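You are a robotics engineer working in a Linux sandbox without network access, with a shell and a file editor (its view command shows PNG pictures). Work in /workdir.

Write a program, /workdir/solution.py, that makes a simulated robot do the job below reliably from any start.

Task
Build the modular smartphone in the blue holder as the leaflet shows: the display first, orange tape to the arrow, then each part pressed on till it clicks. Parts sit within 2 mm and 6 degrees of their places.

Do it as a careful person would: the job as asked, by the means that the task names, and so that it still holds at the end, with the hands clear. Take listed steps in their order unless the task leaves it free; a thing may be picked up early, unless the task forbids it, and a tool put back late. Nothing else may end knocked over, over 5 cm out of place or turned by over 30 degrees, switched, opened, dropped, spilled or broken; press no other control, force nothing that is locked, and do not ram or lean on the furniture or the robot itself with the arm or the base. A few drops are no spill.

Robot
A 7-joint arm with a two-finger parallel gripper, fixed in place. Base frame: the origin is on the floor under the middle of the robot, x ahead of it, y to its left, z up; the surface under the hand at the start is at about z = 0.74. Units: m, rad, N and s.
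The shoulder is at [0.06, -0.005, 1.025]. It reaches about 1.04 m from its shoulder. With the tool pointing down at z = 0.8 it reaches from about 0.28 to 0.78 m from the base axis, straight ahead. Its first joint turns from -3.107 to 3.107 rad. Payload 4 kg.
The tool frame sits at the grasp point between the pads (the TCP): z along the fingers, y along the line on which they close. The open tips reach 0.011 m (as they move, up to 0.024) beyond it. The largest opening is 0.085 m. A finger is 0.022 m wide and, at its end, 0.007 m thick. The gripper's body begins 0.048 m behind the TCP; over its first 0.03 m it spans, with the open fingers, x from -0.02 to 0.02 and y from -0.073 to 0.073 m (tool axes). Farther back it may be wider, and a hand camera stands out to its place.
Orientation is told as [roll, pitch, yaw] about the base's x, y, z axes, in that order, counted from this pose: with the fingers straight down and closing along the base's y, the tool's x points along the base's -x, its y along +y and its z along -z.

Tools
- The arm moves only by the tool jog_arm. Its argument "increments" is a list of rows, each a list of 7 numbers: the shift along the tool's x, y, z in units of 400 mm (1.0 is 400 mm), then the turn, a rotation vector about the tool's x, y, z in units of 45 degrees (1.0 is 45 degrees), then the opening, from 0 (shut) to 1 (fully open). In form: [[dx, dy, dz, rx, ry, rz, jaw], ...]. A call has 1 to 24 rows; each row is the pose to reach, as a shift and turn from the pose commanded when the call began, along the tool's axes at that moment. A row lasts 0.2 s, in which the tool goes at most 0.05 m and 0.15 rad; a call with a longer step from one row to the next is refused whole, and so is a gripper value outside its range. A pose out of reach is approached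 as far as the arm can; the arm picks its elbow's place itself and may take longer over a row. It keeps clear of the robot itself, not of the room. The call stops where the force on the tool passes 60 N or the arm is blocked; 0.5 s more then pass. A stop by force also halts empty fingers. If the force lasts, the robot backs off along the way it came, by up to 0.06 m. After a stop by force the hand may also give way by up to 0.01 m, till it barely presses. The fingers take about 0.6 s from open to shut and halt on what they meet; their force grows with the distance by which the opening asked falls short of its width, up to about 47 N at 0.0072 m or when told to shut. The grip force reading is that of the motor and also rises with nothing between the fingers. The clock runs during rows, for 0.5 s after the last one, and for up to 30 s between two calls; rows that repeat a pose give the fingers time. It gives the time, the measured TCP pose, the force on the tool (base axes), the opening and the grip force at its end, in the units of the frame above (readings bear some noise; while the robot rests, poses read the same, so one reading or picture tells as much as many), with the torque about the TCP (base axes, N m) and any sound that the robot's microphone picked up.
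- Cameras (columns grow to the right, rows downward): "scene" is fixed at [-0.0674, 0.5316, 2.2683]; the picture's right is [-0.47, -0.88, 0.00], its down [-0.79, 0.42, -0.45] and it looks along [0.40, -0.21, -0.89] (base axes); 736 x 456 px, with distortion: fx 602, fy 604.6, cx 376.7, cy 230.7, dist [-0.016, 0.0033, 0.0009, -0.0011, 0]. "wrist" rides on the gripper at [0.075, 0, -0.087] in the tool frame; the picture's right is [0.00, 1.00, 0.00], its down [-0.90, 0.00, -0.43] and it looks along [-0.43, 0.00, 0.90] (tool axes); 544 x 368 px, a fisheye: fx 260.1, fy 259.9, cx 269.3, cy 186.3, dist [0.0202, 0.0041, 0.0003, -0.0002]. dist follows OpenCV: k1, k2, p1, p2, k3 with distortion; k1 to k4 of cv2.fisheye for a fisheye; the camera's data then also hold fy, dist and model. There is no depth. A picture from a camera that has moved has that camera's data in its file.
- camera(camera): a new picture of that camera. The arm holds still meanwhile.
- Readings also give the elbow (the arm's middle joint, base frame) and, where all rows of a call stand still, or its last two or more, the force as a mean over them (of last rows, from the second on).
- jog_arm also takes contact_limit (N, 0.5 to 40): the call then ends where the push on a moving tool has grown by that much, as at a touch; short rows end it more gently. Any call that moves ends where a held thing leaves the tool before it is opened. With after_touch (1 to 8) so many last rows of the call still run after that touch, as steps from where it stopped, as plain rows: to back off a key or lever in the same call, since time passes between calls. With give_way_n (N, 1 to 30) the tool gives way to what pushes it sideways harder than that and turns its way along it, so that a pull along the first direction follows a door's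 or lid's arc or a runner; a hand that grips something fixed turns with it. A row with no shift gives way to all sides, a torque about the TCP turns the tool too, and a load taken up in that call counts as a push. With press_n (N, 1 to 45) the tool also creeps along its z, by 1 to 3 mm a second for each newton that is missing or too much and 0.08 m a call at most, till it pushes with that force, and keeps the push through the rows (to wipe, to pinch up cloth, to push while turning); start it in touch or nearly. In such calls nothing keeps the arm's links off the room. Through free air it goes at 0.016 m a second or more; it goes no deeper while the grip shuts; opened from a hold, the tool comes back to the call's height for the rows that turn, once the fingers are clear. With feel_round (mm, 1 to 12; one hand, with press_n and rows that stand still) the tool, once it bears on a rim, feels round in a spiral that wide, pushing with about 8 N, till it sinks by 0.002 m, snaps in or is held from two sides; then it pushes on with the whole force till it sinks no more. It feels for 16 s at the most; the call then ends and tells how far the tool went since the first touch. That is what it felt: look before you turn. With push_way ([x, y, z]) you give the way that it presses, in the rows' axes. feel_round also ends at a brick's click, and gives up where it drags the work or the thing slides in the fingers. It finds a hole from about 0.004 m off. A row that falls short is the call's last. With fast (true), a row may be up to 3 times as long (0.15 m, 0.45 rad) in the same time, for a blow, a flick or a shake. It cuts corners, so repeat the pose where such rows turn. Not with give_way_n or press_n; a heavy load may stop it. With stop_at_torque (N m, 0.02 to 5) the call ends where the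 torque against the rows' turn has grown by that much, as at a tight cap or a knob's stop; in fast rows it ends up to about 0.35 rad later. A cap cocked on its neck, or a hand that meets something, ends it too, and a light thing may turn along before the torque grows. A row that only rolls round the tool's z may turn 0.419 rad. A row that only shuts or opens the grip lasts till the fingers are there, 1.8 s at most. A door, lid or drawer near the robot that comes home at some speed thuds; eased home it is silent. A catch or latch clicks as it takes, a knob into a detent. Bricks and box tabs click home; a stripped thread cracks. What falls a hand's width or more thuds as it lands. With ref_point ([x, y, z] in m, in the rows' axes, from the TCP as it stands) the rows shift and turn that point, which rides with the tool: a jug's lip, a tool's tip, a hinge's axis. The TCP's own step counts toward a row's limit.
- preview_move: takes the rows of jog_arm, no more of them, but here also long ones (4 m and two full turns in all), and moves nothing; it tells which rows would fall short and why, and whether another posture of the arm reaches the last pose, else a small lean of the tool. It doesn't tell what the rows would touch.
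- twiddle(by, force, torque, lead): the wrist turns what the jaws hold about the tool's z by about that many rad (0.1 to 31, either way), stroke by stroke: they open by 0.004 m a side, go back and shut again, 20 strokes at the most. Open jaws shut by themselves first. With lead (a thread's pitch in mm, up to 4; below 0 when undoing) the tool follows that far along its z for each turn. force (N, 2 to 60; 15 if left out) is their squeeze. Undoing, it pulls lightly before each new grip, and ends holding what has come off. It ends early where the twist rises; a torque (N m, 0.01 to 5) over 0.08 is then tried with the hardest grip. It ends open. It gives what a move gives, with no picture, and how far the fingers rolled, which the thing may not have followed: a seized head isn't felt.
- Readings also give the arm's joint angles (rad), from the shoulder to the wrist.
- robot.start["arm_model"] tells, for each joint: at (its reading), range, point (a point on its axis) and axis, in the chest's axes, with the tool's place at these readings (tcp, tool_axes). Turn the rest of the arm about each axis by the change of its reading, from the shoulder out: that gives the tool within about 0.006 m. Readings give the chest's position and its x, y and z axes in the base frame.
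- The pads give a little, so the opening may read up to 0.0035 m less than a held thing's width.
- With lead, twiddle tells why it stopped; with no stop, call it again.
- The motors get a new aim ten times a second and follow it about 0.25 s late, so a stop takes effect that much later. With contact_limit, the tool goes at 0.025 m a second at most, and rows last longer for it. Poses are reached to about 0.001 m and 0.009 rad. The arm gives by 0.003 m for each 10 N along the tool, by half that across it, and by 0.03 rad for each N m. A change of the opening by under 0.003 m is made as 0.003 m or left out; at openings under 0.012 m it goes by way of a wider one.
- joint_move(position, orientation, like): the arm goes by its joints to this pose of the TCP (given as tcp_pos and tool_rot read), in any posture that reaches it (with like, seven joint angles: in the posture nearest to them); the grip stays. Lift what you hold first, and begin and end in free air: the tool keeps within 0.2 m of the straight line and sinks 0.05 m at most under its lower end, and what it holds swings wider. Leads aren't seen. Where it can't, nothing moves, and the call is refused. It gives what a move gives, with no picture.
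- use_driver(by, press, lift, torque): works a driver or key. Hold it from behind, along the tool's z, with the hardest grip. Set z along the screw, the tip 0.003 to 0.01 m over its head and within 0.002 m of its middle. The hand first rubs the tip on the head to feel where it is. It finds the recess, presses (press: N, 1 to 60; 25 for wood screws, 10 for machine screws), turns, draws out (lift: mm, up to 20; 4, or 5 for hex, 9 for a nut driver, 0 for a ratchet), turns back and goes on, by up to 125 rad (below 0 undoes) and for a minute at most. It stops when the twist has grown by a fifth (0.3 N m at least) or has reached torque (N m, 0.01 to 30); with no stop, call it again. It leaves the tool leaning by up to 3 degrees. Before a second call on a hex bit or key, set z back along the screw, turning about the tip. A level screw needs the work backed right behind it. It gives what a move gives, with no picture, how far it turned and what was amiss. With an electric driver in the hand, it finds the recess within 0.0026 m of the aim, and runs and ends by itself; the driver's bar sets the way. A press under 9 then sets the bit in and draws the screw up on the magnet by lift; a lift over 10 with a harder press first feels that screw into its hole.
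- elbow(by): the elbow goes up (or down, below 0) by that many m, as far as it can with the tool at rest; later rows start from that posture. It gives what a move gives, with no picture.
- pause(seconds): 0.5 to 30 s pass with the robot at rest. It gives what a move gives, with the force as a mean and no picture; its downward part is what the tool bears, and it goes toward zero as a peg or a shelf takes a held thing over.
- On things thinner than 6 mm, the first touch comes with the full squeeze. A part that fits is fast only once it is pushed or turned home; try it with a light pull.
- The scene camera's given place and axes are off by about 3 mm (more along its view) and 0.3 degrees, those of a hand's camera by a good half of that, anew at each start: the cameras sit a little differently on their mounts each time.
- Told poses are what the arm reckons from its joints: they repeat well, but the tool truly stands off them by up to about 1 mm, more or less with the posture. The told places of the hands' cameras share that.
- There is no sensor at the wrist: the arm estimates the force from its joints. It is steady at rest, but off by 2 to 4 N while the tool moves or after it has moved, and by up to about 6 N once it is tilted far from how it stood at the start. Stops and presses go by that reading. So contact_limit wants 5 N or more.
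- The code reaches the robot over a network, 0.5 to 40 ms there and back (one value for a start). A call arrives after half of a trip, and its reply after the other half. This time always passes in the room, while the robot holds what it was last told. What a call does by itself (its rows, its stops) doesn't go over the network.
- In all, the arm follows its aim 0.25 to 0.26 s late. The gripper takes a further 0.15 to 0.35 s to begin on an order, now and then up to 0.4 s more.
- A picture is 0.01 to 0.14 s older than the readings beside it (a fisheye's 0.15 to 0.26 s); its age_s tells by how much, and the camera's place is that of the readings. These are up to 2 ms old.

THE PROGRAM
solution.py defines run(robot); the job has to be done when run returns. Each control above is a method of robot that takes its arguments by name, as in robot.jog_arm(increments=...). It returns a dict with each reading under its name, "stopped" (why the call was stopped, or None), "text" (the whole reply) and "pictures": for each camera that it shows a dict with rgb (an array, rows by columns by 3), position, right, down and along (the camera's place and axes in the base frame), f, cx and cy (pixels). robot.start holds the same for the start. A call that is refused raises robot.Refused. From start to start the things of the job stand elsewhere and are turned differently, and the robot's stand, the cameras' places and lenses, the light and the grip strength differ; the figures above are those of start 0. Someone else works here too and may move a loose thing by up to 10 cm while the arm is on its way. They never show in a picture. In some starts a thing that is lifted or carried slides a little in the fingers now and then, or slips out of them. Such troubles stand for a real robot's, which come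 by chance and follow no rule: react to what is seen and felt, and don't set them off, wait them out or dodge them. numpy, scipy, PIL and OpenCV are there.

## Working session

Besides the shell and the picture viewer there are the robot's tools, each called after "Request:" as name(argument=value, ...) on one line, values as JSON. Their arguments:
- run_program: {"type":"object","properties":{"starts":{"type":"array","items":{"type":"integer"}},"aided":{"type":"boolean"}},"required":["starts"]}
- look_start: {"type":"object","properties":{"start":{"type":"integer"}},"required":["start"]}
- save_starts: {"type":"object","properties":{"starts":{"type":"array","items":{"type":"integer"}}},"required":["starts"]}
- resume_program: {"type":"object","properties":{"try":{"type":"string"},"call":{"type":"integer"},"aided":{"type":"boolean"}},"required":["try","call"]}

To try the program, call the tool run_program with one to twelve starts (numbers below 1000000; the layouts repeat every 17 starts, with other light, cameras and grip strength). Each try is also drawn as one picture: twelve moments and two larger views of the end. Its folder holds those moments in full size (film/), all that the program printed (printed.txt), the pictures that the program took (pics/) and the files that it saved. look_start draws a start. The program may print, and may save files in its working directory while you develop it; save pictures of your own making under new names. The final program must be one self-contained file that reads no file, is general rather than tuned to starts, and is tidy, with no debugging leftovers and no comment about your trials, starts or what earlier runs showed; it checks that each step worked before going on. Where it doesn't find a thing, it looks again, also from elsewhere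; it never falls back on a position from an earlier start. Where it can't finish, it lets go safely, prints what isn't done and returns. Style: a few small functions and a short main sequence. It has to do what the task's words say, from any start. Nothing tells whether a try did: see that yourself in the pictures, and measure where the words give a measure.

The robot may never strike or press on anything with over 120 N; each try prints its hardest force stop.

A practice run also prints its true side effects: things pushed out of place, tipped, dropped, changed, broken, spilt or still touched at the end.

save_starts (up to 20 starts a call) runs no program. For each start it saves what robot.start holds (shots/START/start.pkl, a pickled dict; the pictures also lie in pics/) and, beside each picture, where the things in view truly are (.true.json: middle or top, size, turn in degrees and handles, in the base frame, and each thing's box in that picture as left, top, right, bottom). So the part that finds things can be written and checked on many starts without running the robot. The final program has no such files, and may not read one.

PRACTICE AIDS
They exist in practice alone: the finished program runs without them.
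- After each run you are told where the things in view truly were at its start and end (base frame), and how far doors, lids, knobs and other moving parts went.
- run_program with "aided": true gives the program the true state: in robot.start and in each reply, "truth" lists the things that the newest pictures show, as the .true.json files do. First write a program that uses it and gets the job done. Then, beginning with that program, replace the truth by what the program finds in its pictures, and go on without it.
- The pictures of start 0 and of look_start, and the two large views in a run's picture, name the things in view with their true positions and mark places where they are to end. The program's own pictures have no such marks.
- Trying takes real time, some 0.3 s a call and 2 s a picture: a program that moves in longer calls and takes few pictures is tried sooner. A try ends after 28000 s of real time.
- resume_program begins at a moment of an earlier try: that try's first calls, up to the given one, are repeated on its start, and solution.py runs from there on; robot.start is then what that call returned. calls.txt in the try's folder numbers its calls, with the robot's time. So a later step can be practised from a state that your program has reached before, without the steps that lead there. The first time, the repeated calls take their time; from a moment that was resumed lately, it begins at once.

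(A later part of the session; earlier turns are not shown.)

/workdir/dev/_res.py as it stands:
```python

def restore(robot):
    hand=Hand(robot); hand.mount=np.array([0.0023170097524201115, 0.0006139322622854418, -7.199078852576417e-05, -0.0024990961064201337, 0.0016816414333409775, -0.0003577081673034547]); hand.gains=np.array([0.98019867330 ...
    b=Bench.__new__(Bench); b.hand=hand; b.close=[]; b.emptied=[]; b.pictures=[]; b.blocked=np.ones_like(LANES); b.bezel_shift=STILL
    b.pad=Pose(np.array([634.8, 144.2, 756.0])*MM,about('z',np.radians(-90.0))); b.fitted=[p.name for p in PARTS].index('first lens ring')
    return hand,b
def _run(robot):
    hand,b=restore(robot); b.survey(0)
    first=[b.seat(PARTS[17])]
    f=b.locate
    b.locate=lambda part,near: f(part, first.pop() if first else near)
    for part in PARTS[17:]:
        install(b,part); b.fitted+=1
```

```bash
cd /workdir && cat src/g_bench.py src/h_grips.py
```

```text
# ---------------------------------------------------------------- finding the parts

SURE, LIKELY, POSSIBLE = 0.7, 0.5, 0.4
ON_RIM = 2.8 * MM
HOLDER_HULL = grid(np.linspace(-0.085, 0.085, 9), np.linspace(-0.048, 0.048, 5), [-0.016, 0])
LANES = np.arange(-0.5, 0.5, 0.005)


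def ring_marks(pictures, places):
    """From 0 to 1 for each place: a dark rim, round a dark or glaring middle, stands out from bare ground on all sides.
    Views that slant a little count most."""
    rays = about('z', np.arange(12) * np.pi / 6)[:, :, 0]
    sums, weights = np.zeros((2, len(places)))
    for picture in pictures:
        distances = apart(places, picture.eye)
        near = distances < 0.35
        circles = np.float32([places[near, None] + rays * radius * MM for radius in (2, 6.2, 10.5)])
        middle, rim, beyond = picture.brightness(circles)
        contrast = np.clip([1 - rim / beyond, np.maximum(1 - middle / beyond, (middle - 210) / 80)], 0, 0.5).sum(0)
        ground, clear = picture.shows(circles[2], GROUND)
        weight = clear.all(1) * distances[near] ** 2 / (0.01 + distances[near] ** 2) ** 3
        sums[near] += weight / (1 / (contrast * ground + 0.03)).mean(1)
        weights[near] += weight
    return sums / (weights + 1)


class Bench:
    """The holder's pad, the parts fitted so far, and pictures of the bench in which to look for the others."""

    def __init__(self, hand):
        self.hand, self.fitted, self.close = hand, 0, []
        self.blocked, self.bezel_shift = np.ones_like(LANES), STILL
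        self.pad = calibrate(hand, find_holder(hand))
        self.survey(0)

    def seat(self, part):
        seat = self.pad.carrying(Pose(np.array(part.seat) * MM + UP * part.shape.size[2] / 2, np.eye(3)))
        return seat.moved(self.bezel_shift) if part.shape is RING else seat

    def sits(self, part, pose):
        """Whether a part lies in its seat, though perhaps not yet pressed home."""
        inner = pose.within(self.seat(part))
        turn = 0 if part.shape.round else wrap(inner.yaw, np.pi if part.turnable else 2 * np.pi)
        return apart(inner.centre, STILL) < 1.6 * MM and abs(inner.centre[2]) < ON_RIM and abs(turn) < 0.08 and inner.tilt < 0.1

    def measure_bezel(self):
        """No ribs guide a lens ring, so its seat is moved by how far the close views show the bezel off its place."""
        seat = self.seat(BEZEL)
        seen = fit(Shape(4, BEZEL.shape.layers[0]), seat, self.close, LYING)
        self.bezel_shift = at_height(seen.centre - seat.centre, 0).clip(-1.2 * MM, 1.2 * MM)

    def on_holder(self, points, margin):
        u, v, _ = np.abs((points - self.pad.centre) @ self.pad.axes).T
        return (u < 0.085 + margin) & (v < 0.048 + margin)

    def terrain(self, points):
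        """The height of the holder, or of the topmost part fitted in it, under these points; elsewhere that of the table."""
        heights = np.where(self.on_holder(points, 0), self.pad.centre[2] - 8 * MM, TABLE)
        solids = [(HOLDER.layers[1], (0, 0, -16))] + [(part.shape.layers[0], part.seat) for part in PARTS[:self.fitted]]
        for layer, seat in solids:
            over = outside(layer, (points - self.pad.centre) @ self.pad.axes / MM - seat) < 0
            heights[over] = self.pad.centre[2] + (seat[2] + layer.top) * MM
        return heights

    def grounds(self, p, reach, pitch):
        """Places round p on which a part may rest: the table, mats and stands, or the holder and what is fitted in it."""
        places = area(p, reach, pitch)
        places[:, 2] = self.terrain(places)
        off = places[~self.on_holder(places, 0)]
        return np.vstack([places] + [off + UP * (level - TABLE) for level in (MAT, STAND)])

    def on_stand(self, part, pose):
        return abs(pose.centre[2] - part.shape.half_height(pose.axes) - STAND) < 3 * MM and not self.on_holder(pose.centre, 0)

    def past_leaflet(self, points):
        """How far these points lie behind the plane of the leaflet, and whether something stands in their lanes."""
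        x, y, z = (points - self.pad.centre).T
        return np.maximum(x - LEAFLET_X - LEAFLET_LEAN * z, 0), np.interp(y, LANES, self.blocked) > 0

    def risk(self, tool, opening):
        """0 if the arm reaches a pose with the hand clear of the leaflet and over the things on the bench, else more."""
        hull = tool.place(hand_hull(opening))
        low = np.where(self.on_holder(hull, 0.025), 0.028, 0.003) + self.pad.centre[2] - hull[:, 2]
        return strain(tool) + 30 * np.prod(self.past_leaflet(hull), 0).max() + 200 * max(0, *low[4:])

    def travel(self, goal, step=0.04):
        """Move through free air, keeping in front of the leaflet on the way to and from places beside it."""
        ends = [self.hand.pose, goal] if apart(self.hand.pose.centre, goal.centre) > 0.02 else []
        depths = [self.past_leaflet(tool.place(hand_hull(OPEN)))[0].max() for tool in ends]
        stages = [tool.moved(np.array([-depth, 0, 0])) for tool, depth in zip(ends, depths) if depth > 0.02]
        return all(self.hand.travel(stage, step) for stage in stages + [goal])

    def look_from(self, tool):
        self.hand.rise(TRAVEL)
        self.hand.opening = OPEN
        if self.hand.reply['joint angles'][5] < 0.1:
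            self.hand.unwind()
        self.travel(tool)
        picture = self.hand.look()
        picture.holder = picture.cover(self.pad.place(HOLDER_HULL))
        return picture

    def survey(self, shift):
        """Take pictures of the whole station, from places shifted by so much, and see where the table behind it is bare."""
        sideways = np.array([0.3, 0.15, 0, -0.15, -0.3]) + shift
        stations = [(-0.2, y, 0.3) for y in sideways] + [(-0.03, sideways[-1], 0.9)] + [(-0.03, y, 0.4) for y in sideways[::-1]]
        self.emptied = []
        self.pictures = [self.look_from(viewpoint(at_height(self.pad.centre + [x - abs(shift) / 2, y, 0], 0.87), np.pi, pitch))
                         for x, y, pitch in stations]
        self.map_lanes()

    def map_lanes(self):
        strips = at_height(self.pad.centre, TABLE) + grid(np.arange(0.17, 0.27, 0.005), LANES, [0])
        bare = np.max([picture.bare_table(strips).reshape(len(LANES), -1).mean(1) for picture in self.pictures], 0)
        self.blocked = np.convolve(bare < 0.9, np.ones(5), 'same')

    def close_views(self, p, span):
        """Three pictures of a thing of this span at p: from the middle, and from both sides, where it glares less."""
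        side = np.copysign([0, 0.085, 0], self.hand.pose.centre[1] - p[1])
        pictures = []
        for aside in (side, -side, STILL):
            views = [(0.3 * pitch + 4 * back, Pose(at_height(p + aside - [np.sin(pitch) * 0.05 + back, 0, 0], TRAVEL + span / 7),
                                                   tool_axes([0, pitch, np.pi])))
                     for pitch, back in grid(np.arange(0, 0.8, 0.05), np.arange(0, 0.2, 0.02))]
            pictures.insert(0, self.look_from(min(views, key=lambda view: view[0] + self.risk(view[1], OPEN))[1]))
        return pictures

    def guesses(self, part, pictures, rests, holder_too):
        """Where these pictures seem to show a part, best first."""
        pitch = part.shape.pitch
        places = self.pad.centre + grid(np.arange(*STATION_X, pitch), np.arange(*STATION_Y, pitch), [0])
        places[:, 2] = np.maximum(self.terrain(places) + 3 * MM, MAT + 3 * MM * (part.shape is not RING))
        places = places[(np.prod(self.past_leaflet(places), 0) < 0.03) & (holder_too | ~self.on_holder(places, 3 * MM))]
        if part.shape is RING:
            found = [(mark, place) for mark, place in zip(ring_marks(pictures, places), places) if mark > 0.3]
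        else:
            found = [(mark, pose.centre) for picture in pictures
                     for mark, pose in search(part.shape, [picture], places[apart(places, picture.eye) < 0.22], rests)]
        seen = [] if holder_too else list(self.emptied)
        for mark, place in sorted(found, key=lambda entry: -entry[0]):
            if mark > 0.3 and all(apart(place, other) > 0.015 for other in seen):
                seen.append(place)
                yield place

    def inspect(self, part, p, reach):
        """Look closely for a part within reach of p; gives its mark, 0 if it is another part, and its pose.
        Standing upright on a stand, or in its seat, counts for it."""
        shape, seat = part.shape, self.seat(part)
        self.close = self.close_views(p, shape.size.max())
        places = self.grounds(p, reach + shape.size.max() / 4, shape.pitch / (1.5 if shape.round else 1))
        mark, pose, expected = 0, None, False
        for rests, freedom, weight in ((UPRIGHT, LYING, 1), (shape.rests[1:], LYING, 0.83), (UPRIGHT, LEANING, 0.9), (shape.leans, LEANING, 0.8)):
            found = [seen for _, seen in search(shape, self.close, places, rests, freedom) if not self.is_fitted(seen)][:1]
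            if weight == 1 and part.clicks and apart(p, seat.centre) < 3 * MM:
                found.append(seat.moved(UP * MM))
            for own, seen in (polish(shape, seen, self.close, freedom) for seen in found):
                if own * weight > mark:
                    mark, pose, expected = own * weight, seen, weight == 1 and (self.on_stand(part, seen) or self.sits(part, seen))
            if mark > (0.35 if expected else SURE):
                break
        if not pose or self.is_fitted(pose) or (mark < SURE or pose.tilt > 0.1) and self.rival_mark(part, pose) > mark:
            return 0, None
        return mark + 0.08 * expected, pose

    def is_fitted(self, pose):
        """Whether this is where one of the small parts has been fitted."""
        return any(np.linalg.norm(pose.centre - self.seat(part).centre) < 3 * MM for part in PARTS[2:self.fitted])

    def rival_mark(self, part, pose):
        """The best mark that another loose part, standing upright, gets at this place in the close views."""
        marks = [0]
        for shape in {other.shape for other in PARTS[self.fitted:]} - {part.shape}:
            places = area(at_height(pose.centre, STAND), shape.size.max() / 2, shape.pitch)
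            marks += [mark for mark, rival in search(shape, self.close, places, UPRIGHT)[:1]
                      if (np.abs(pose.within(rival).centre) < shape.size / 2 + [0, 0, 4 * MM]).all()]
        return max(marks)

    def leads(self, part, near):
        """Ever wider searches for a part, each as the places at which to look closely and how far round them."""
        if near is None:
            yield self.guesses(part, self.pictures, UPRIGHT, False), 0.02
            yield self.guesses(part, self.pictures, part.shape.rests, False), 0.02
        else:
            yield [near.centre], 0.04
            yield self.guesses(part, self.close, part.shape.rests, True), 0.02
        for shift in (0.04, -0.04, 0):
            self.survey(shift)
            yield self.guesses(part, self.pictures, part.shape.rests, True), 0.02

    def locate(self, part, near):
        """The pose of a part, measured in close views; near is about how it was let go, if it has been handled."""
        for places, reach in self.leads(part, near):
            best, pose = POSSIBLE, None
            for p in islice(places, 5):
                mark, seen = self.inspect(part, p, reach)
                if mark > LIKELY and apart(seen.centre, p) < 0.025:
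                    return seen
                if mark > best:
                    best, pose = mark, seen
            if pose:
                mark, pose = self.inspect(part, pose.centre, 0.01)
                if mark > POSSIBLE:
                    return pose
        raise Unfinished(f'the {part.name} was not found')

    def free_place(self):
        """The barest place on the table in front of the holder."""
        places = at_height(self.pad.centre, TABLE) + grid([-0.11, -0.14], [0, -0.04, 0.04], [0])
        picture = min(self.pictures, key=lambda picture: apart(picture.eye, places[0]))
        return min(places, key=lambda p: round(picture.clutter(area(p, 0.04, 2 * MM)), 2))


# ---------------------------------------------------------------- planning grips

# A way to move a part: the tool's poses where it takes it and puts it, the width gripped, and whether it goes to its seat.
Way = namedtuple('Way', 'take put width seats')
FINGER_EDGE = 0.011
RIGHTING_UP, RIGHTING_DOWN = np.radians([57, -47])
# A lens ring looks round, but catches only near every eighth of a turn; so each new grip twists it on a little.
TWIST = np.radians(9)


def forward(yaw):
    """The level direction from the fingers to the camera."""
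    return tool_axes([0, 0, yaw])[:, 0]


def grip_at(spot, yaw, pitch, width, behind):
    """The tool pose with the fingertips' lowest corners so far behind a spot, and level with it."""
    axes = tool_axes([0, pitch, yaw])
    return Pose(spot - forward(yaw) * behind - axes @ [-FINGER_EDGE, 0, tip_reach(width)], axes)


def centred(pitch, gap):
    """How far behind a spot the fingertips' corners go for their middles, or edges so far over them, to be at it."""
    return min(FINGER_EDGE, gap / np.tan(pitch + 1e-6))


def grip_yaws(shape, pose, across):
    """The tool's yaws at which the jaws close along this axis of a part."""
    if shape.round and across < 2:
        level = abs(pose.axes[2, 2]) > 0.9
        return pose.yaw + np.arange(8) * np.pi / 4 if level else heading(pose.axes[:, 2]) + np.array([0, np.pi])
    return heading(pose.axes[:, across]) + np.array([0.5, 1.5]) * np.pi if abs(pose.axes[2, across]) < 0.6 else []


def tip_spot(bench, part, pose, tips):
    """The spot under a part's middle at which the fingertips are so high over its underside, yet off the ground."""
    bottom = pose.centre[2] - part.shape.half_height(pose.axes)
    raised = bench.on_stand(part, pose) or bench.on_holder(pose.centre, 0) and part.shape is RING
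    return at_height(pose.centre, bottom + (tips if raised else max(tips, 0.2 * MM)))


def seat_ways(bench, part, pose):
    """Ways to take an upright part straight to its seat, with their costs."""
    shape, seat = part.shape, bench.seat(part)
    width, length = shape.size[part.across], shape.size[1 - part.across]
    period = (np.pi / 2 if width == length else np.pi) if part.turnable else 2 * np.pi
    level = Pose(pose.centre, about('z', seat.yaw + (TWIST if shape.round else wrap(pose.yaw - seat.yaw, period))))
    spot = tip_spot(bench, part, pose, part.tips * MM)
    least = 20 if part.thin and not bench.on_stand(part, pose) else 0
    shifts = np.array([0, 20, 40, 51] if length > 0.1 else [0, -2, 2, -4, 4, -6, 6] if length < 0.02 else [0]) * MM
    for yaw, pitch, shift, flip in product(grip_yaws(shape, level, part.across), np.radians(np.arange(least, 56, 5)),
                                           shifts, [0, np.pi][:1 + part.turnable]):
        if shape.round:
            level = Pose(pose.centre, about('z', yaw + (1 - part.across) * np.pi / 2))
        behind = centred(pitch, (0.5 if shape.round else 1.2) * MM) + shift
        if shift <= 0 <= behind or pitch == 0 or length > 0.1:
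            take = grip_at(spot, yaw, pitch, width, behind)
            put = Pose(seat.centre, seat.axes @ about('z', flip)).carrying(take.within(level))
            yield pitch + abs(shift) * (15 if length > 0.1 else 40) + 0.1 * flip * (not shape.round), Way(take, put, width, True)


def aside_ways(bench, part, pose):
    """Ways to put a part on the free table, on the way turning it towards upright if the grip allows, with their costs."""
    shape, place = part.shape, bench.free_place()
    spot, away = tip_spot(bench, part, pose, 0.2 * MM), heading(place - SHOULDER)
    for across in (0, 2) if shape.round else range(3):
        width = shape.size[across]
        for yaw in grip_yaws(shape, pose, across) if 4.5 * MM < width < 0.07 else []:
            half = np.abs(forward(yaw) @ pose.axes) @ shape.size / 2
            facing = forward(yaw) @ pose.axes[:, 2]
            options = [(4, pitch, pitch, centred(pitch, MM)) for pitch in (0, 0.3, 0.5)[part.thin:]]
            if facing > 0.6:
                options.append((1, 0, RIGHTING_UP, half + MM))
            elif facing < -0.6:
                options.append((1.3, 0, RIGHTING_DOWN, 2 * FINGER_EDGE - half - MM))
            elif pose.axes[2, 2] < -0.8:
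                end = RIGHTING_DOWN if half > 0.012 else RIGHTING_UP - np.pi / 2
                options.append((0.3 + 20 * half, RIGHTING_UP, end, -0.5 * MM if shape.round else half - 3 * MM))
            for (cost, pitch, end, behind), slant in product(options, np.radians([45, -45, 60, -60, 75, -75])):
                take = grip_at(spot, yaw, pitch, width, behind)
                axes = tool_axes([0, end, away + slant + np.pi * (end >= 0)])
                inner = pose.within(take)
                lowest = (np.vstack([inner.place(box(shape.size)), hand_hull(width)]) @ axes[2]).min()
                put = Pose(at_height(place - axes @ inner.centre, TABLE - lowest), axes)
                next_take = grip_at(place, away + slant + np.pi, RIGHTING_UP, width, 0)
                yield cost + pitch + 0.1 * abs(slant) + bench.risk(next_take, width) / 9, Way(take, put, width, False)


def crowding(bench, part, tool, width):
    """0 if the fingertips, round a part's width, are clear of the holder and the parts fitted in it, else up to 1."""
    gaps = np.outer([-1, 1], width / 2 + np.array([-1, 2, 6, 10]) * MM).ravel()
    tips = tool.place(grid(np.linspace(-0.012, 0.012, 9), gaps, [tip_reach(width)]))
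    return np.clip((bench.terrain(tips) - tips[:, 2]).max() / MM + min(part.tips, 0) - 0.2, 0, 1)


def plan(bench, part, pose, failed):
    """The best way to move a part: in reach, with room for the fingers, and unlike the grips that have failed."""
    def cost(entry):
        own, (take, put, width, _) = entry
        prints = grid(np.linspace(-0.013, 0.013, 7), np.outer([-1, 1], width / 2 + np.array([4, 7, 10, 13]) * MM).ravel(), [0])
        prints = Pose(take.place(UP * tip_reach(width)), tool_axes([0, 0, tool_angles(take)[2]])).place(prints)
        prints[:, 2] = pose.centre[2] - part.shape.half_height(pose.axes)
        clutter = 0 if bench.on_holder(pose.centre, 0) else np.mean([picture.clutter(prints) for picture in bench.close])
        repeats = sum(apart(take.centre, other.centre) < 0.03 and abs(take.axes[:, 1] @ other.axes[:, 1]) > 0.9 for other in failed)
        wound = sum(abs(tool_angles(tool)[2] - 3.9) for tool in (take, put))
        risks = sum(bench.risk(tool, width + 8 * MM) + crowding(bench, part, tool, width) for tool in (take, put))
        return own + 3 * clutter + 2.5 * repeats + 0.05 * wound + risks

    ways = [*aside_ways(bench, part, pose), *(seat_ways(bench, part, pose) if pose.tilt < 0.2 else [])]
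    if not ways:
        raise Unfinished(f'the {part.name} lies so that it cannot be gripped')
    return min(ways, key=cost)[1]
```

```bash
cd /workdir && cat src/i_task.py dev/wrap.py dev/drop.py dev/R.py dev/t54.py
```

```text
# ---------------------------------------------------------------- fitting the parts

ATTEMPTS = 24
SNAP_FORCE, RING_FORCE = 47, 34


def take(bench, part, pose, way):
    """Grip a part, feeling for the ground first if it lies on the table or a mat. Gives how far the tool is then off the
    planned grip, or None if the fingers could not get round the part or don't hold it."""
    hand, goal = bench.hand, way.take
    lowest = goal.place(hand_hull(way.width))[:, 2].min()
    bottom, top = pose.centre[2] + np.array([-1, 1]) * part.shape.half_height(pose.axes)
    over = goal.moved(UP * (max(top, 0.76) + 4 * MM - lowest))
    hand.opening = way.width + 8 * MM
    if not bench.travel(Pose(at_height(over.centre, max(TRAVEL, over.centre[2])), over.axes)):
        return None
    hand.go(over.moved(UP * 2 * MM), step=0.012)
    hand.settle(over)
    if not hand.go(goal.moved(UP * MM), step=1.2 * MM, contact_limit=7):
        if hand.pose.centre[2] - goal.centre[2] > top - lowest - 1.5 * MM:
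            return None
        hand.go(hand.pose.moved(UP * MM))
    ground = 0
    if not bench.on_stand(part, pose) and not bench.on_holder(pose.centre, 0):
        touch = goal.moved(UP * (bottom - goal.place(hand_hull(hand.opening))[:, 2].min()))
        ground = hand.press(touch, 5, deepest=2.5 * MM)
        ground = ground if ground > -2.5 * MM else -0.5 * MM
    hand.settle(goal.moved(UP * ground))
    hand.set_opening(way.width - (4 if part.thin else 8) * MM)
    if hand.holds(way.width):
        return Pose(hand.pose.within(goal.moved(UP * min(ground, 0.5 * MM))).centre * [1, 0, 1], np.eye(3))


def carry(bench, part, held, way):
    """Bring the held part, low over the bench, to just over where it is put; False if it was lost on the way."""
    hand = bench.hand
    corners = np.vstack([held.place(box(part.shape.size)), hand_hull(way.width)])
    pitches = np.linspace(tool_angles(way.take)[1], tool_angles(way.put)[1], 9)
    if np.linalg.norm(way.take.turn_to(way.put)) > 0.3:
        pitches = np.linspace(min(*pitches, 0), max(*pitches, 0), 9)
    hang = max(-(corners @ tool_axes([0, pitch, 0])[2]).min() for pitch in pitches)
    height = bench.pad.centre[2] + max(0.018, part.seat[2] * MM + 0.008) + hang
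    now = hand.pose
    stages = [(Pose(at_height(now.centre, max(height, now.centre[2] + 0.008)), now.axes), 0.012),
              (Pose(at_height(way.put.centre, height), way.put.axes), 0.02), (way.put.moved(UP * 0.008), 0.005)]
    for goal, step in stages:
        arrived = bench.travel(goal, step)
        if not hand.holds(way.width):
            return False
        if not arrived:
            raise Unfinished(f'the arm could not bring the {part.name} to its place')
    hand.settle(way.put.moved(UP * 0.0075))
    return hand.holds(way.width)


def release(hand):
    hand.set_opening(hand.reply['gripper_width'] + 6 * MM)
    hand.rise(TRAVEL)


def press_home(bench, part):
    """Press the part that lies in its seat with the shut fingertips; a lens ring has to be worked in."""
    hand, seat = bench.hand, bench.seat(part)
    top = seat.centre + UP * (part.shape.layers[0].top * MM - part.shape.size[2] / 2)
    holds = grid(seat.yaw + np.array([0, np.pi]), np.arange(0, 0.5, 0.1))
    if part.shape is RING:
        holds = [(np.pi - STROKES * STROKE_TURN / 2, 0)]
    goals = [grip_at(top, yaw, pitch, 0, centred(pitch, 0.2 * MM)) for yaw, pitch in holds]
    goal = min(goals, key=lambda tool: bench.risk(tool, 0) - tool.tilt + 0.01 * np.linalg.norm(hand.pose.turn_to(tool)))
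    hand.opening = 0
    hand.travel(Pose(at_height(goal.centre, TRAVEL), goal.axes))
    hand.go(goal.moved(UP * 0.01), step=0.01)
    hand.settle(goal.moved(UP * 0.007))
    snaps = hand.snaps
    if hand.press(goal, 6) < 4 * MM and hand.snaps == snaps:
        if part.shape is RING:
            hand.work_in(goal, RING_FORCE)
        else:
            hand.press(goal, SNAP_FORCE + 3)
    hand.rise(TRAVEL)


def put_in(bench, part, way):
    """Lower the held part into its seat and press it home. One that would slip in the jaws is let go before it is pressed,
    and a lens ring is left to be looked at first."""
    hand, snaps = bench.hand, bench.hand.snaps
    slips = part.thin or part.shape.round
    height = hand.press(way.put, 5, deepest=MM)
    if not slips and hand.snaps == snaps and hand.holds(way.width):
        hand.press(way.put, SNAP_FORCE if height < ON_RIM else 12, deepest=MM)
    release(hand)
    if slips and part.shape is not RING and part.clicks and hand.snaps == snaps and height < ON_RIM:
        press_home(bench, part)


def move(bench, part, pose, failed):
    """Take a part and put it in its seat, or aside; gives about how it lies afterwards."""
    hand, way = bench.hand, plan(bench, part, pose, failed)
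    offset = take(bench, part, pose, way)
    if offset is None:
        failed.append(way.take)
        release(hand)
        return pose
    failed.clear()
    bench.emptied.append(pose.centre)
    held, way = pose.within(way.take.carrying(offset)), way._replace(put=way.put.carrying(offset))
    if not carry(bench, part, held, way):
        lost = hand.pose.carrying(held)
        release(hand)
        return lost
    if way.seats:
        put_in(bench, part, way)
    else:
        hand.press(way.put.moved(UP * MM), 4, deepest=0)
        release(hand)
    return way.put.carrying(held)


def find(bench, part, near):
    """Locate a part. One that was stood on its edge looks much the same from both sides, so it faces as it was put."""
    pose = bench.locate(part, near)
    if near and abs(pose.axes[2, 2]) < 0.5 and pose.axes[:, 2] @ near.axes[:, 2] < -0.5:
        return pose.moved(STILL, UP * np.pi)
    return pose


def install(bench, part):
    """Fit a part, from wherever it lies, till it is heard to click or, if it has no catch, seen to sit. One that sits is
    pressed, and set in anew if that fails. If something is heard to pop out, the parts before it are pressed again too."""
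    hand, near, failed, pressed = bench.hand, None, [], False
    clicks, pops = hand.clicks, hand.pops
    for _ in range(ATTEMPTS):
        pose = find(bench, part, near)
        if part.shape is RING and apart(pose.centre, bench.seat(part).centre) < 0.01:
            bench.measure_bezel()
        pressed = bench.sits(part, pose) and not pressed
        if pressed and not part.clicks:
            return
        near = pose if pressed else move(bench, part, pose, failed)
        for loose in PARTS[bench.fitted:0:-1][:3 if hand.pops > pops else 1] if pressed else []:
            if hand.clicks <= clicks:
                press_home(bench, loose)
        if hand.clicks > clicks:
            return
    raise Unfinished(f'the {part.name} could not be fitted')


def put_down(hand):
    """Lower whatever the hand holds till it touches something, and let go."""
    if hand.reply['grasp_force'] > 4 and hand.reply['gripper_width'] > 3 * MM:
        hand.go(Pose(at_height(hand.pose.centre, TABLE), hand.pose.axes), step=2 * MM, contact_limit=7)
    release(hand)


def run(robot):
    hand, bench = Hand(robot), None
    try:
        bench = Bench(hand)
        for part in PARTS:
            install(bench, part)
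            bench.fitted += 1
    except (Unfinished, robot.Refused) as problem:
        print(f'Stopped: {problem}. Not fitted:', ', '.join(part.name for part in PARTS[bench.fitted if bench else 0:]))
    put_down(hand)
    hand.rise(0.9)


# ================================================================ development tracing
import pickle, time, traceback, functools
np.set_printoptions(suppress=True, precision=1, linewidth=220)
NAMES=['display module','core frame','vibration motor','charging port module','speaker module','module bracket','logic board','sim holder','radio shield','processor shield','earpiece module','zoom camera','wide camera','slim battery','charging coil','teal back shell','camera bezel','lens ring','lens ring']
CAP=500
LOG=[]; OUT=[]; STACK=[]; ST={'truth':[], 'part':None, 'n':0}
def say(*a): OUT.append(' '.join(str(x) for x in a))
class Proxy:
    def __init__(s, r): s.r=r; s.start=r.start; s.Refused=r.Refused
    def __getattr__(s, name):
        def call(**kw):
            if ST['n']>2600 or ST['n']-ST.get('n0',0)>(1300 if 'ring' in str(ST['part']) else CAP): raise RuntimeError('cap')
            rep=getattr(s.r,name)(**kw); ST['n']+=1
            e={k:v for k,v in rep.items() if k not in('pictures','text')}
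            e.update(call=name,kw=kw,stack=tuple(STACK),part=ST['part'],n=ST['n'])
            if name=='camera':
                c=rep['pictures'][kw['camera']]; e['cam']=dict(c,rgb=cv2.imencode('.png',c['rgb'])[1]); ST['truth']=rep.get('truth') or []
                h=ST.get('hand')
                if h: e.update(mount=h.mount.copy(),gains=h.gains,width=h.reply['gripper_width'])
            if rep.get('stopped') or rep.get('heard'): say('     #%d'%ST['n'],'/'.join(STACK[-3:]),'t=%.0f'%rep['time_s'],rep.get('stopped') or '',rep.get('heard') or '',np.array(rep['tcp_pos'])*1e3,rep['wrist_force'])
            LOG.append(e); return rep
        return call
def fp(p): return '%s y%.1f t%.0f'%(p.centre*1e3,np.degrees(p.yaw),np.degrees(p.tilt))
def vs_truth(part,p):
    name=NAMES[[q.name for q in PARTS].index(part.name)]
    T=[t for t in ST['truth'] if t['name']==name]
    if not T or p is None: return ''
    t=min(T,key=lambda t:apart(np.array(t['centre']),p.centre))
    return 'err %s y%.1f (tilt %s)'%((p.centre-t['centre'])*1e3,np.degrees(wrap(p.yaw-np.radians(t['yaw']),np.pi if part.turnable else 2*np.pi)),t['tilt'])
def trace(owner,name,show=None):
    get=(lambda:owner[name]) if isinstance(owner,dict) else (lambda:getattr(owner,name))
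    try: f=get()
    except (KeyError,AttributeError): return
    @functools.wraps(f)
    def g(*a,**k):
        STACK.append(name); n0=ST['n']
        if name=='install': ST['part']=a[1].name; ST['n0']=ST['n']; say('==',a[1].name,'#%d'%ST['n'],'t=%.0f'%a[0].hand.reply['time_s'])
        try: r=f(*a,**k)
        finally: STACK.pop()
        if show:
            try: say('  '+' '*len(STACK)+name,show(r,n0,*a,**k))
            except Exception as e: say('trace error',name,repr(e))
        return r
    if isinstance(owner,dict): owner[name]=g
    else: setattr(owner,name,g)
def show_press(r,n0,h,goal,force,**k):
    L=[e for e in LOG if e['n']>n0 and 'tcp_pos' in e]; off=np.mean(h.offsets,0)
    return 'F%s -> %s | '%(force,r if not isinstance(r,float) else round(r*1e3,1))+' '.join('%s%d'%((np.array(e['tcp_pos'])+off-goal.centre)*1e3,e['wrist_force'][2]) for e in L[-4:]).replace('[ ','[').replace('  ',' ')
G=globals()
def ang(t): return '%s@%s'%((t.centre*1e3).round(0).astype(int).tolist(),np.degrees(tool_angles(t))[1:].round(0).astype(int).tolist())
trace(G,'calibrate',lambda r,n0,h,ho:'%s mount %s %s'%(fp(r),h.mount[:3]*1e3,np.degrees(h.mount[3:]).round(2).tolist()))
trace(Bench,'inspect',lambda r,n0,b,part,p,*a,**k:'#%d at %s -> %.2f '%(n0,(p*1e3).round(0),r[0])+(fp(r[1])+' '+vs_truth(part,r[1]) if r[1] else ''))
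trace(Bench,'rival_mark',lambda r,n0,*a:'%.2f'%r)
trace(Bench,'survey',lambda r,n0,b,*a,**k:'')
trace(G,'plan',lambda r,n0,*a:'%s -> %s w%.0f %s'%(ang(r.take),ang(r.put),r.width*1e3,'' if r.seats else 'ASIDE'))
trace(G,'take',lambda r,n0,b,part,pose,way:'%s e %s w %.1f F %.0f'%(r is not None,(b.hand.pose.centre-way.take.centre)*1e3,b.hand.reply['gripper_width']*1e3,b.hand.reply['grasp_force']))
def ring_truth(p):
    T=[t for t in LOG[-1].get('truth') or ST['truth'] if t['name']=='lens ring' and apart(np.array(t['centre']),p)<0.006]
    return [(t['yaw'],t['tilt'],t['centre'][2]) for t in T]
def show_work(r,n0,h,goal,force):
    L=[e for e in LOG if e['n']>n0 and 'increments' in e['kw'] and len(e['kw']['increments'])==12]; off=np.mean(h.offsets,0)
    return 'strokes %d snaps %d | '%(len(L),h.snaps)+' '.join('%s%d'%((np.array(e['tcp_pos'])+off-goal.centre)*1e3,e['wrist_force'][2]) for e in L[::3]+L[-1:]).replace('[ ','[').replace('  ',' ')+' %s'%ring_truth(goal.centre)
trace(Hand,'work_in',show_work)
trace(Bench,'measure_bezel',lambda r,n0,b:'%s'%(b.bezel_shift*1e3))
trace(G,'correct_aim',lambda r,n0,b,part,pose:'%s ring %s true %s'%(b.aim*1e3,(pose.centre-b.seat(part).centre)*1e3,[t['yaw'] for t in ST['truth'] if t['name']=='lens ring' and apart(np.array(t['centre']),pose.centre)<0.005]))
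trace(Hand,'unwind',lambda r,n0,h:'#%d'%n0)
trace(G,'carry',lambda r,n0,b,*a,**k:'%s w %.1f F %.0f'%(r,b.hand.reply['gripper_width']*1e3,b.hand.reply['grasp_force']))
trace(Hand,'press',show_press)
for _n in('install','release','press_home','put_in','find_holder'): trace(G,_n)
_init=Hand.__init__
def _i(s,r): _init(s,r); ST['hand']=s
Hand.__init__=_i
#EXTRA
_run=run
def run(robot):
    t0=time.time(); c0=time.process_time()
    try: _run(Proxy(robot))
    except Exception: say(traceback.format_exc()); print('EXC',traceback.format_exc()[-300:])
    finally:
        open('trace.txt','w').write('\n'.join(OUT)+'\n'); pickle.dump(LOG,open('log.pkl','wb'))
        print('calls',ST['n'],'snaps',ST['hand'].snaps,'pops',ST['hand'].pops,'last',ST['part'],'real %.0f cpu %.0f'%(time.time()-t0,time.process_time()-c0))
# drop harness: large parts only, each let fall once on its way
SMALL=('vibration motor','charging port','speaker','SIM holder','radio shield','processor shield','earpiece','zoom camera','wide camera','first lens ring','second lens ring')
if not globals().get('ALLPARTS'):
    NAMES=[n for n,p in zip(NAMES,PARTS) if p.name not in SMALL]; PARTS[:]=[p for p in PARTS if p.name not in SMALL]
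DROPPED=set(); _go=Hand.go
def _dropgo(s,goal,step=0.04,**o):
    if 'carry' in STACK and step==0.02 and ST['part'] not in DROPPED and apart(goal.centre,s.pose.centre)>0.05:
        DROPPED.add(ST['part'])
        rng=np.random.default_rng(int(abs(s.pose.centre.sum())*1e7)%100000)
        now=s.pose; shift=goal.centre-now.centre; start=tool_angles(now); swing=tool_angles(goal)-start
        count=int(max(np.linalg.norm(shift)/step,np.abs(swing).sum()/0.14))+1
        k=int(rng.integers(1,min(count,22)+1)); rows=[]
        for i in range(1,k+3):
            f=min(i/count,1); t=now.turn_to(Pose(None,tool_axes(start+swing*f)))
            rows.append([*(shift*f@now.axes/0.4),*(t@now.axes/(np.pi/4)),min(1,(s.opening+(i>k-1)*0.016)/OPEN)])
        s.opening=rows[-1][-1]*OPEN
        s.note(s.robot.jog_arm(increments=np.array(rows).tolist())); s.reply['stopped']='the held thing left the tool'
        say('   DROP at %d/%d'%(k,count))
        return False
    return _go(s,goal,step,**o)
Hand.go=_dropgo
CAP=330
# rebuild the bench of a logged run at its inspect calls
from P import *
import P,re,os
SMALL=('vibration motor','charging port','speaker','SIM holder','radio shield','processor shield','earpiece','zoom camera','wide camera','first lens ring','second lens ring')
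ALL=list(PARTS); TRUE=dict(zip([p.name for p in ALL],NAMES))
def pad_of(d):
    l=[l for l in open(d+'/trace.txt') if l.strip().startswith('calibrate')][-1]; v=[float(x) for x in re.findall(r'-?[\d.]+',l)[:4]]
    return Pose(np.array(v[:3])*MM,about('z',np.radians(v[3])))
def replay(d,want=lambda part,k:True):
    """yields (bench, part, p, truth, n, k, line, pose)"""
    L=load(d); txt=open(d+'/trace.txt').read()
    PARTS[:]=ALL if 'DROP' not in txt or '== vibration' in txt else [p for p in ALL if p.name not in SMALL]
    b=Bench.__new__(Bench); b.pad=pad_of(d); b.fitted=0; b.emptied=[]; b.bezel_shift=STILL; b.relief=Relief(b.pad); b.blocked=np.ones_like(LANES)
    C=[e for e in L if 'cam' in e and ('survey' in e['stack'] or 'inspect' in e['stack'])]; done=0; part=None; cache={}
    def upto(n):
        nonlocal done
        while done<len(C) and C[done]['n']<=n:
            q=cache[C[done]['n']]=pic(C[done]); q.holder=q.cover(b.pad.place(HOLDER_HULL)); b.relief.carve(q); done+=1
            if done==10: b.pictures=list(cache.values())
            if done>13: cache.pop(C[done-4]['n'])
    for l in txt.split('\n'):
        if l.startswith('=='):
            if part: b.relief.add(part.shape.layers[0],b.seat(part).moved(-UP*part.shape.size[2]/2))
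            part=[p for p in PARTS if p.name==l[3:l.index('#')].strip()][0]; b.fitted=PARTS.index(part); k=0
        if 'take True' in l and pose is not None and pose.tilt<0.1 and b.on_stand(part,pose): b.relief.take_from_stand(part.shape,pose)
        m=re.match(r'\s*inspect #(\d+) at \[(.*?)\]',l)
        if m:
            n=int(m[1]); E=[e for e in C if e['n']>n][:3]
            if len(E)<3: return
            upto(E[2]['n']); close=[cache[e['n']] for e in E][::-1]; b.close=close; b.close_views=lambda *a:close
            p=np.array(m[2].split(),float)*MM
            T=[t for e in E for t in e.get('truth') or [] if t['name']==TRUE[part.name]]
            t=min(T,key=lambda t:apart(np.array(t['centre']),p)) if T else None
            mm=re.search(r'-> ([\d.]+) \[(.*?)\] y(\S+) t(\d+)',l)
            pose=Pose(np.array(mm[2].split(),float)*MM,about('z',np.radians(float(mm[3])))@about('x',np.radians(float(mm[4])))) if mm else None
            if want(part,k): yield b,part,p,t,n,k,l
            k+=1
def relief_image(b,c,r=0.16):
    h=b.relief.height(c+grid(np.arange(-r,r,MM),np.arange(-r,r,MM),[0])); n=int(np.sqrt(len(h))+.5)
    return cv2.applyColorMap(np.uint8(np.clip((h.reshape(n,n).T[::-1,::-1]-0.738)/0.03,0,1)*255),cv2.COLORMAP_TURBO)[...,::-1]
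from R import *
ims=[]
for run,name in (('050_start70','display'),('051_start71','charging coil'),('051_start74','core frame'),('050_start59','battery'),('051_start75','battery'),('050_start65','module bracket'),('051_start77','core frame'),('050_start58','first lens ring')):
    t0=time.time()
    for b,part,p,t,n,k,l in replay('/workdir/runs/'+run,lambda part,k:part.name==name and k==1):
        ims.append(relief_image(b,b.pad.centre+[0,0.12 if name not in('module bracket','first lens ring') else -0.15,0],0.2)); break
    print(run,time.time()-t0)
sheet(ims,4)
```

```bash
cd /workdir && cat dev/P.py dev/mkres.py dev/ed.py dev/sm.py; ls runs | sed 's/_start.*//' | uniq -c | tail -12; diff -r src src_v4 | head -30; df -h /workdir | tail -1
```

```text
import glob,pickle,time,sys
sys.path.insert(0,'/workdir/dev')
for f in sorted(glob.glob('/workdir/src/[a-z]_*.py')): exec(compile(open(f).read(),f,'exec'))
np.set_printoptions(suppress=True,precision=2,linewidth=220)
NAMES=['display module','core frame','vibration motor','charging port module','speaker module','module bracket','logic board','sim holder','radio shield','processor shield','earpiece module','zoom camera','wide camera','slim battery','charging coil','teal back shell','camera bezel','lens ring','lens ring']
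def save(name, im): cv2.imwrite('/workdir/view/' + name, np.ascontiguousarray(np.clip(im,0,255).astype(np.uint8)[..., ::-1]))
def sheet(ims,n,name='a.png'):
    ims=list(ims)
    while len(ims)%n: ims.append(ims[0]*0)
    save(name,np.vstack([np.hstack(ims[i:i+n]) for i in range(0,len(ims),n)]))
def overlay(pic,shape,pose,size=240,label=''):
    e=shape.edges[in_view(shape.edges,(pic.eye-pose.centre)@pose.axes)]
    q=pic.project(pose.place(e[:,:3])); c=(q.max(0)+q.min(0))/2; k=size/((q.max(0)-q.min(0)).max()*1.15+10)
    M=np.array([[k,0,size/2-k*c[0]],[0,k,size/2-k*c[1]]])
    im=np.clip(cv2.warpAffine(pic.rgb,M,(size,size),flags=cv2.INTER_CUBIC),0,255).astype(np.uint8)
    for p in q@M[:,:2].T+M[:,2]: cv2.circle(im,tuple(np.int32(p*8)),10,(255,0,255),-1,cv2.LINE_AA,3)
    cv2.putText(im,label,(2,12),0,0.42,(255,255,0),1,cv2.LINE_AA)
    return im
def load(run):
    run=glob.glob('/workdir/runs/'+run+'*')[0] if '/' not in run else run
    L=pickle.load(open(run+'/log.pkl','rb'))
    g=white_balance(cv2.imdecode([e for e in L if 'cam' in e][0]['cam']['rgb'],1)) if 'find_holder' in [e for e in L if 'cam' in e][0]['stack'] else [e['gains'] for e in L if e.get('gains') is not None][-1]
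    for e in L:
        if 'cam' in e: e['gains']=g
    return L
def pic(e,mount=None):
    c=dict(e['cam'],rgb=cv2.imdecode(e['cam']['rgb'],1))
    return Picture(c,e['mount'] if mount is None else mount,e['gains'],e['width'])
def cams(L,fn=None,part=None):
    return [e for e in L if 'cam' in e and (fn is None or (e['stack'] and e['stack'][-1]==fn)) and (part is None or e['part']==part)]
class FakeHand: pass

def ortho(pics,c,xr=(-0.3,0.24),yr=(-0.48,0.48),res=0.001,z=0.748):
    xs=np.arange(xr[1],xr[0],-res); ys=np.arange(yr[1],yr[0],-res)
    X,Y=np.meshgrid(xs,ys,indexing='ij'); P=np.stack([X+c[0],Y+c[1],0*X+z],-1)
    best=np.full(X.shape,9.); out=np.zeros(X.shape+(3,),np.float32)
    for p in pics:
        q=np.float32(p.project(P)); ok=p.clear[p.cells(P)]; d=np.linalg.norm(P-p.eye,axis=-1); d[~ok]=9
        m=d<best; out[m]=cv2.remap(p.rgb,q,None,cv2.INTER_CUBIC)[m]; best[m]=d[m]
    return out
def holder_of(run):
    import re
    l=[l for l in open(glob.glob('/workdir/runs/'+run+'*')[0]+'/trace.txt') if 'fit_mount' in l][-1]
    v=[float(x) for x in re.findall(r'-?[\d.]+',l)[:4]]
    return Pose(np.array(v[:3])*1e-3+UP*0.008,about('z',np.radians(v[3])))
# usage: mkres.py run call body.py  -> dev/_res.py with restored bench
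import sys,pickle,glob,re,numpy as np
exec(open('/workdir/dev/P.py').read())
run,call,body=sys.argv[1],int(sys.argv[2]),sys.argv[3]
d=glob.glob('/workdir/runs/'+run+'*')[0]
L=pickle.load(open(d+'/log.pkl','rb'))
C=[e for e in L if 'cam' in e and e['n']<=call]
offs=[]
for e in C:
    prev=[q for q in L if q['n']<e['n'] and 'tcp_pos' in q][-1]
    if e.get('gains') is not None: offs.append(pic(e).tool.centre-prev['tcp_pos'])
l=[l for l in open(d+'/trace.txt') if l.strip().startswith('calibrate')][-1]
v=[float(x) for x in re.findall(r'-?[\d.]+',l)[:4]]
last=[e for e in L if e['n']<=call and 'increments' in e['kw']][-1]
part=[e for e in L if e['n']>call][0]['part']
src='''
def restore(robot):
    hand=Hand(robot); hand.mount=np.array(%r); hand.gains=np.array(%r); hand.offsets=[np.array(%r)]*30; hand.opening=%r
    b=Bench.__new__(Bench); b.hand=hand; b.close=[]; b.emptied=[]; b.pictures=[]; b.blocked=np.ones_like(LANES); b.bezel_shift=STILL
    b.pad=Pose(np.array(%r)*MM,about('z',np.radians(%r))); b.fitted=[p.name for p in PARTS].index(%r)
    return hand,b
'''%(C[-1]['mount'].tolist(),C[-1]['gains'].tolist(),np.mean(offs,0).tolist(),last['kw']['increments'][-1][6]*0.085,v[:3],v[3],part)
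open('/workdir/dev/_res.py','w').write(src+open(body).read())
def sub(f,a,b):
    s=open('/workdir/src/'+f).read(); assert s.count(a)==1,(f,a,s.count(a)); open('/workdir/src/'+f,'w').write(s.replace(a,b))
def between(f,a,b,new):
    s=open('/workdir/src/'+f).read(); i=s.index(a); j=s.index(b,i) if b else len(s); open('/workdir/src/'+f,'w').write(s[:i]+new+s[j:])
# summary per part: attempts
import sys,glob,re
for d in sorted(glob.glob('/workdir/runs/'+sys.argv[1]+'*')):
    out=[]; 
    for blk in open(d+'/trace.txt').read().split('== ')[1:]:
        name=blk[:blk.index('#')].strip(); n=int(re.search(r'#(\d+)',blk)[1])
        ins=blk.count(' inspect '); tf=blk.count('take False'); cf=blk.count('carry False'); pl=blk.count(' plan '); asd=blk.count('ASIDE'); sv=blk.count('survey'); uw=blk.count('unwind'); pr=len(re.findall(r'press F(47|50)',blk)); f60=blk.count('60 N')
        if pl>1 or ins>1+(name=='display') or sv or uw or pr>1 or f60: out.append('%s#%d(%s)'%(name.replace(' lens','').split()[0],n,' '.join('%s%d'%(k,v) for k,v in dict(ins=ins,plan=pl,tf=tf,cf=cf,aside=asd,surv=sv,unw=uw,hard=pr,F60=f60).items() if v)))
    print(d.split('/')[-1],' '.join(out))
      1 040
      1 041
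      1 042
      1 043
      1 044
      1 045
      4 046
      1 047
      1 048
      1 049
      8 050
      8 051
diff -r src/d_parts.py src_v4/d_parts.py
5,6d4
< STOPS = [Layer('grey', length, width, 0, u * along, v * across, top=21)
<          for length, width, u, v in [(10, 7, 55.5, 33.7), (7, 10, 70.7, 18)] for along, across in grid([-1, 1], [-1, 1])]
Only in src: f_relief.py
diff -r src/g_bench.py src_v4/g_bench.py
5a6,7
> # From the holder's middle: the station's extent, and the foot of the leaflet, which leans back by so much.
> STATION_X, STATION_Y, LEAFLET_X, LEAFLET_LEAN = (-0.25, 0.35), (-0.45, 0.34), 0.125, 0.45
/dev/vda        252G  5.7G   76G   7% /
```

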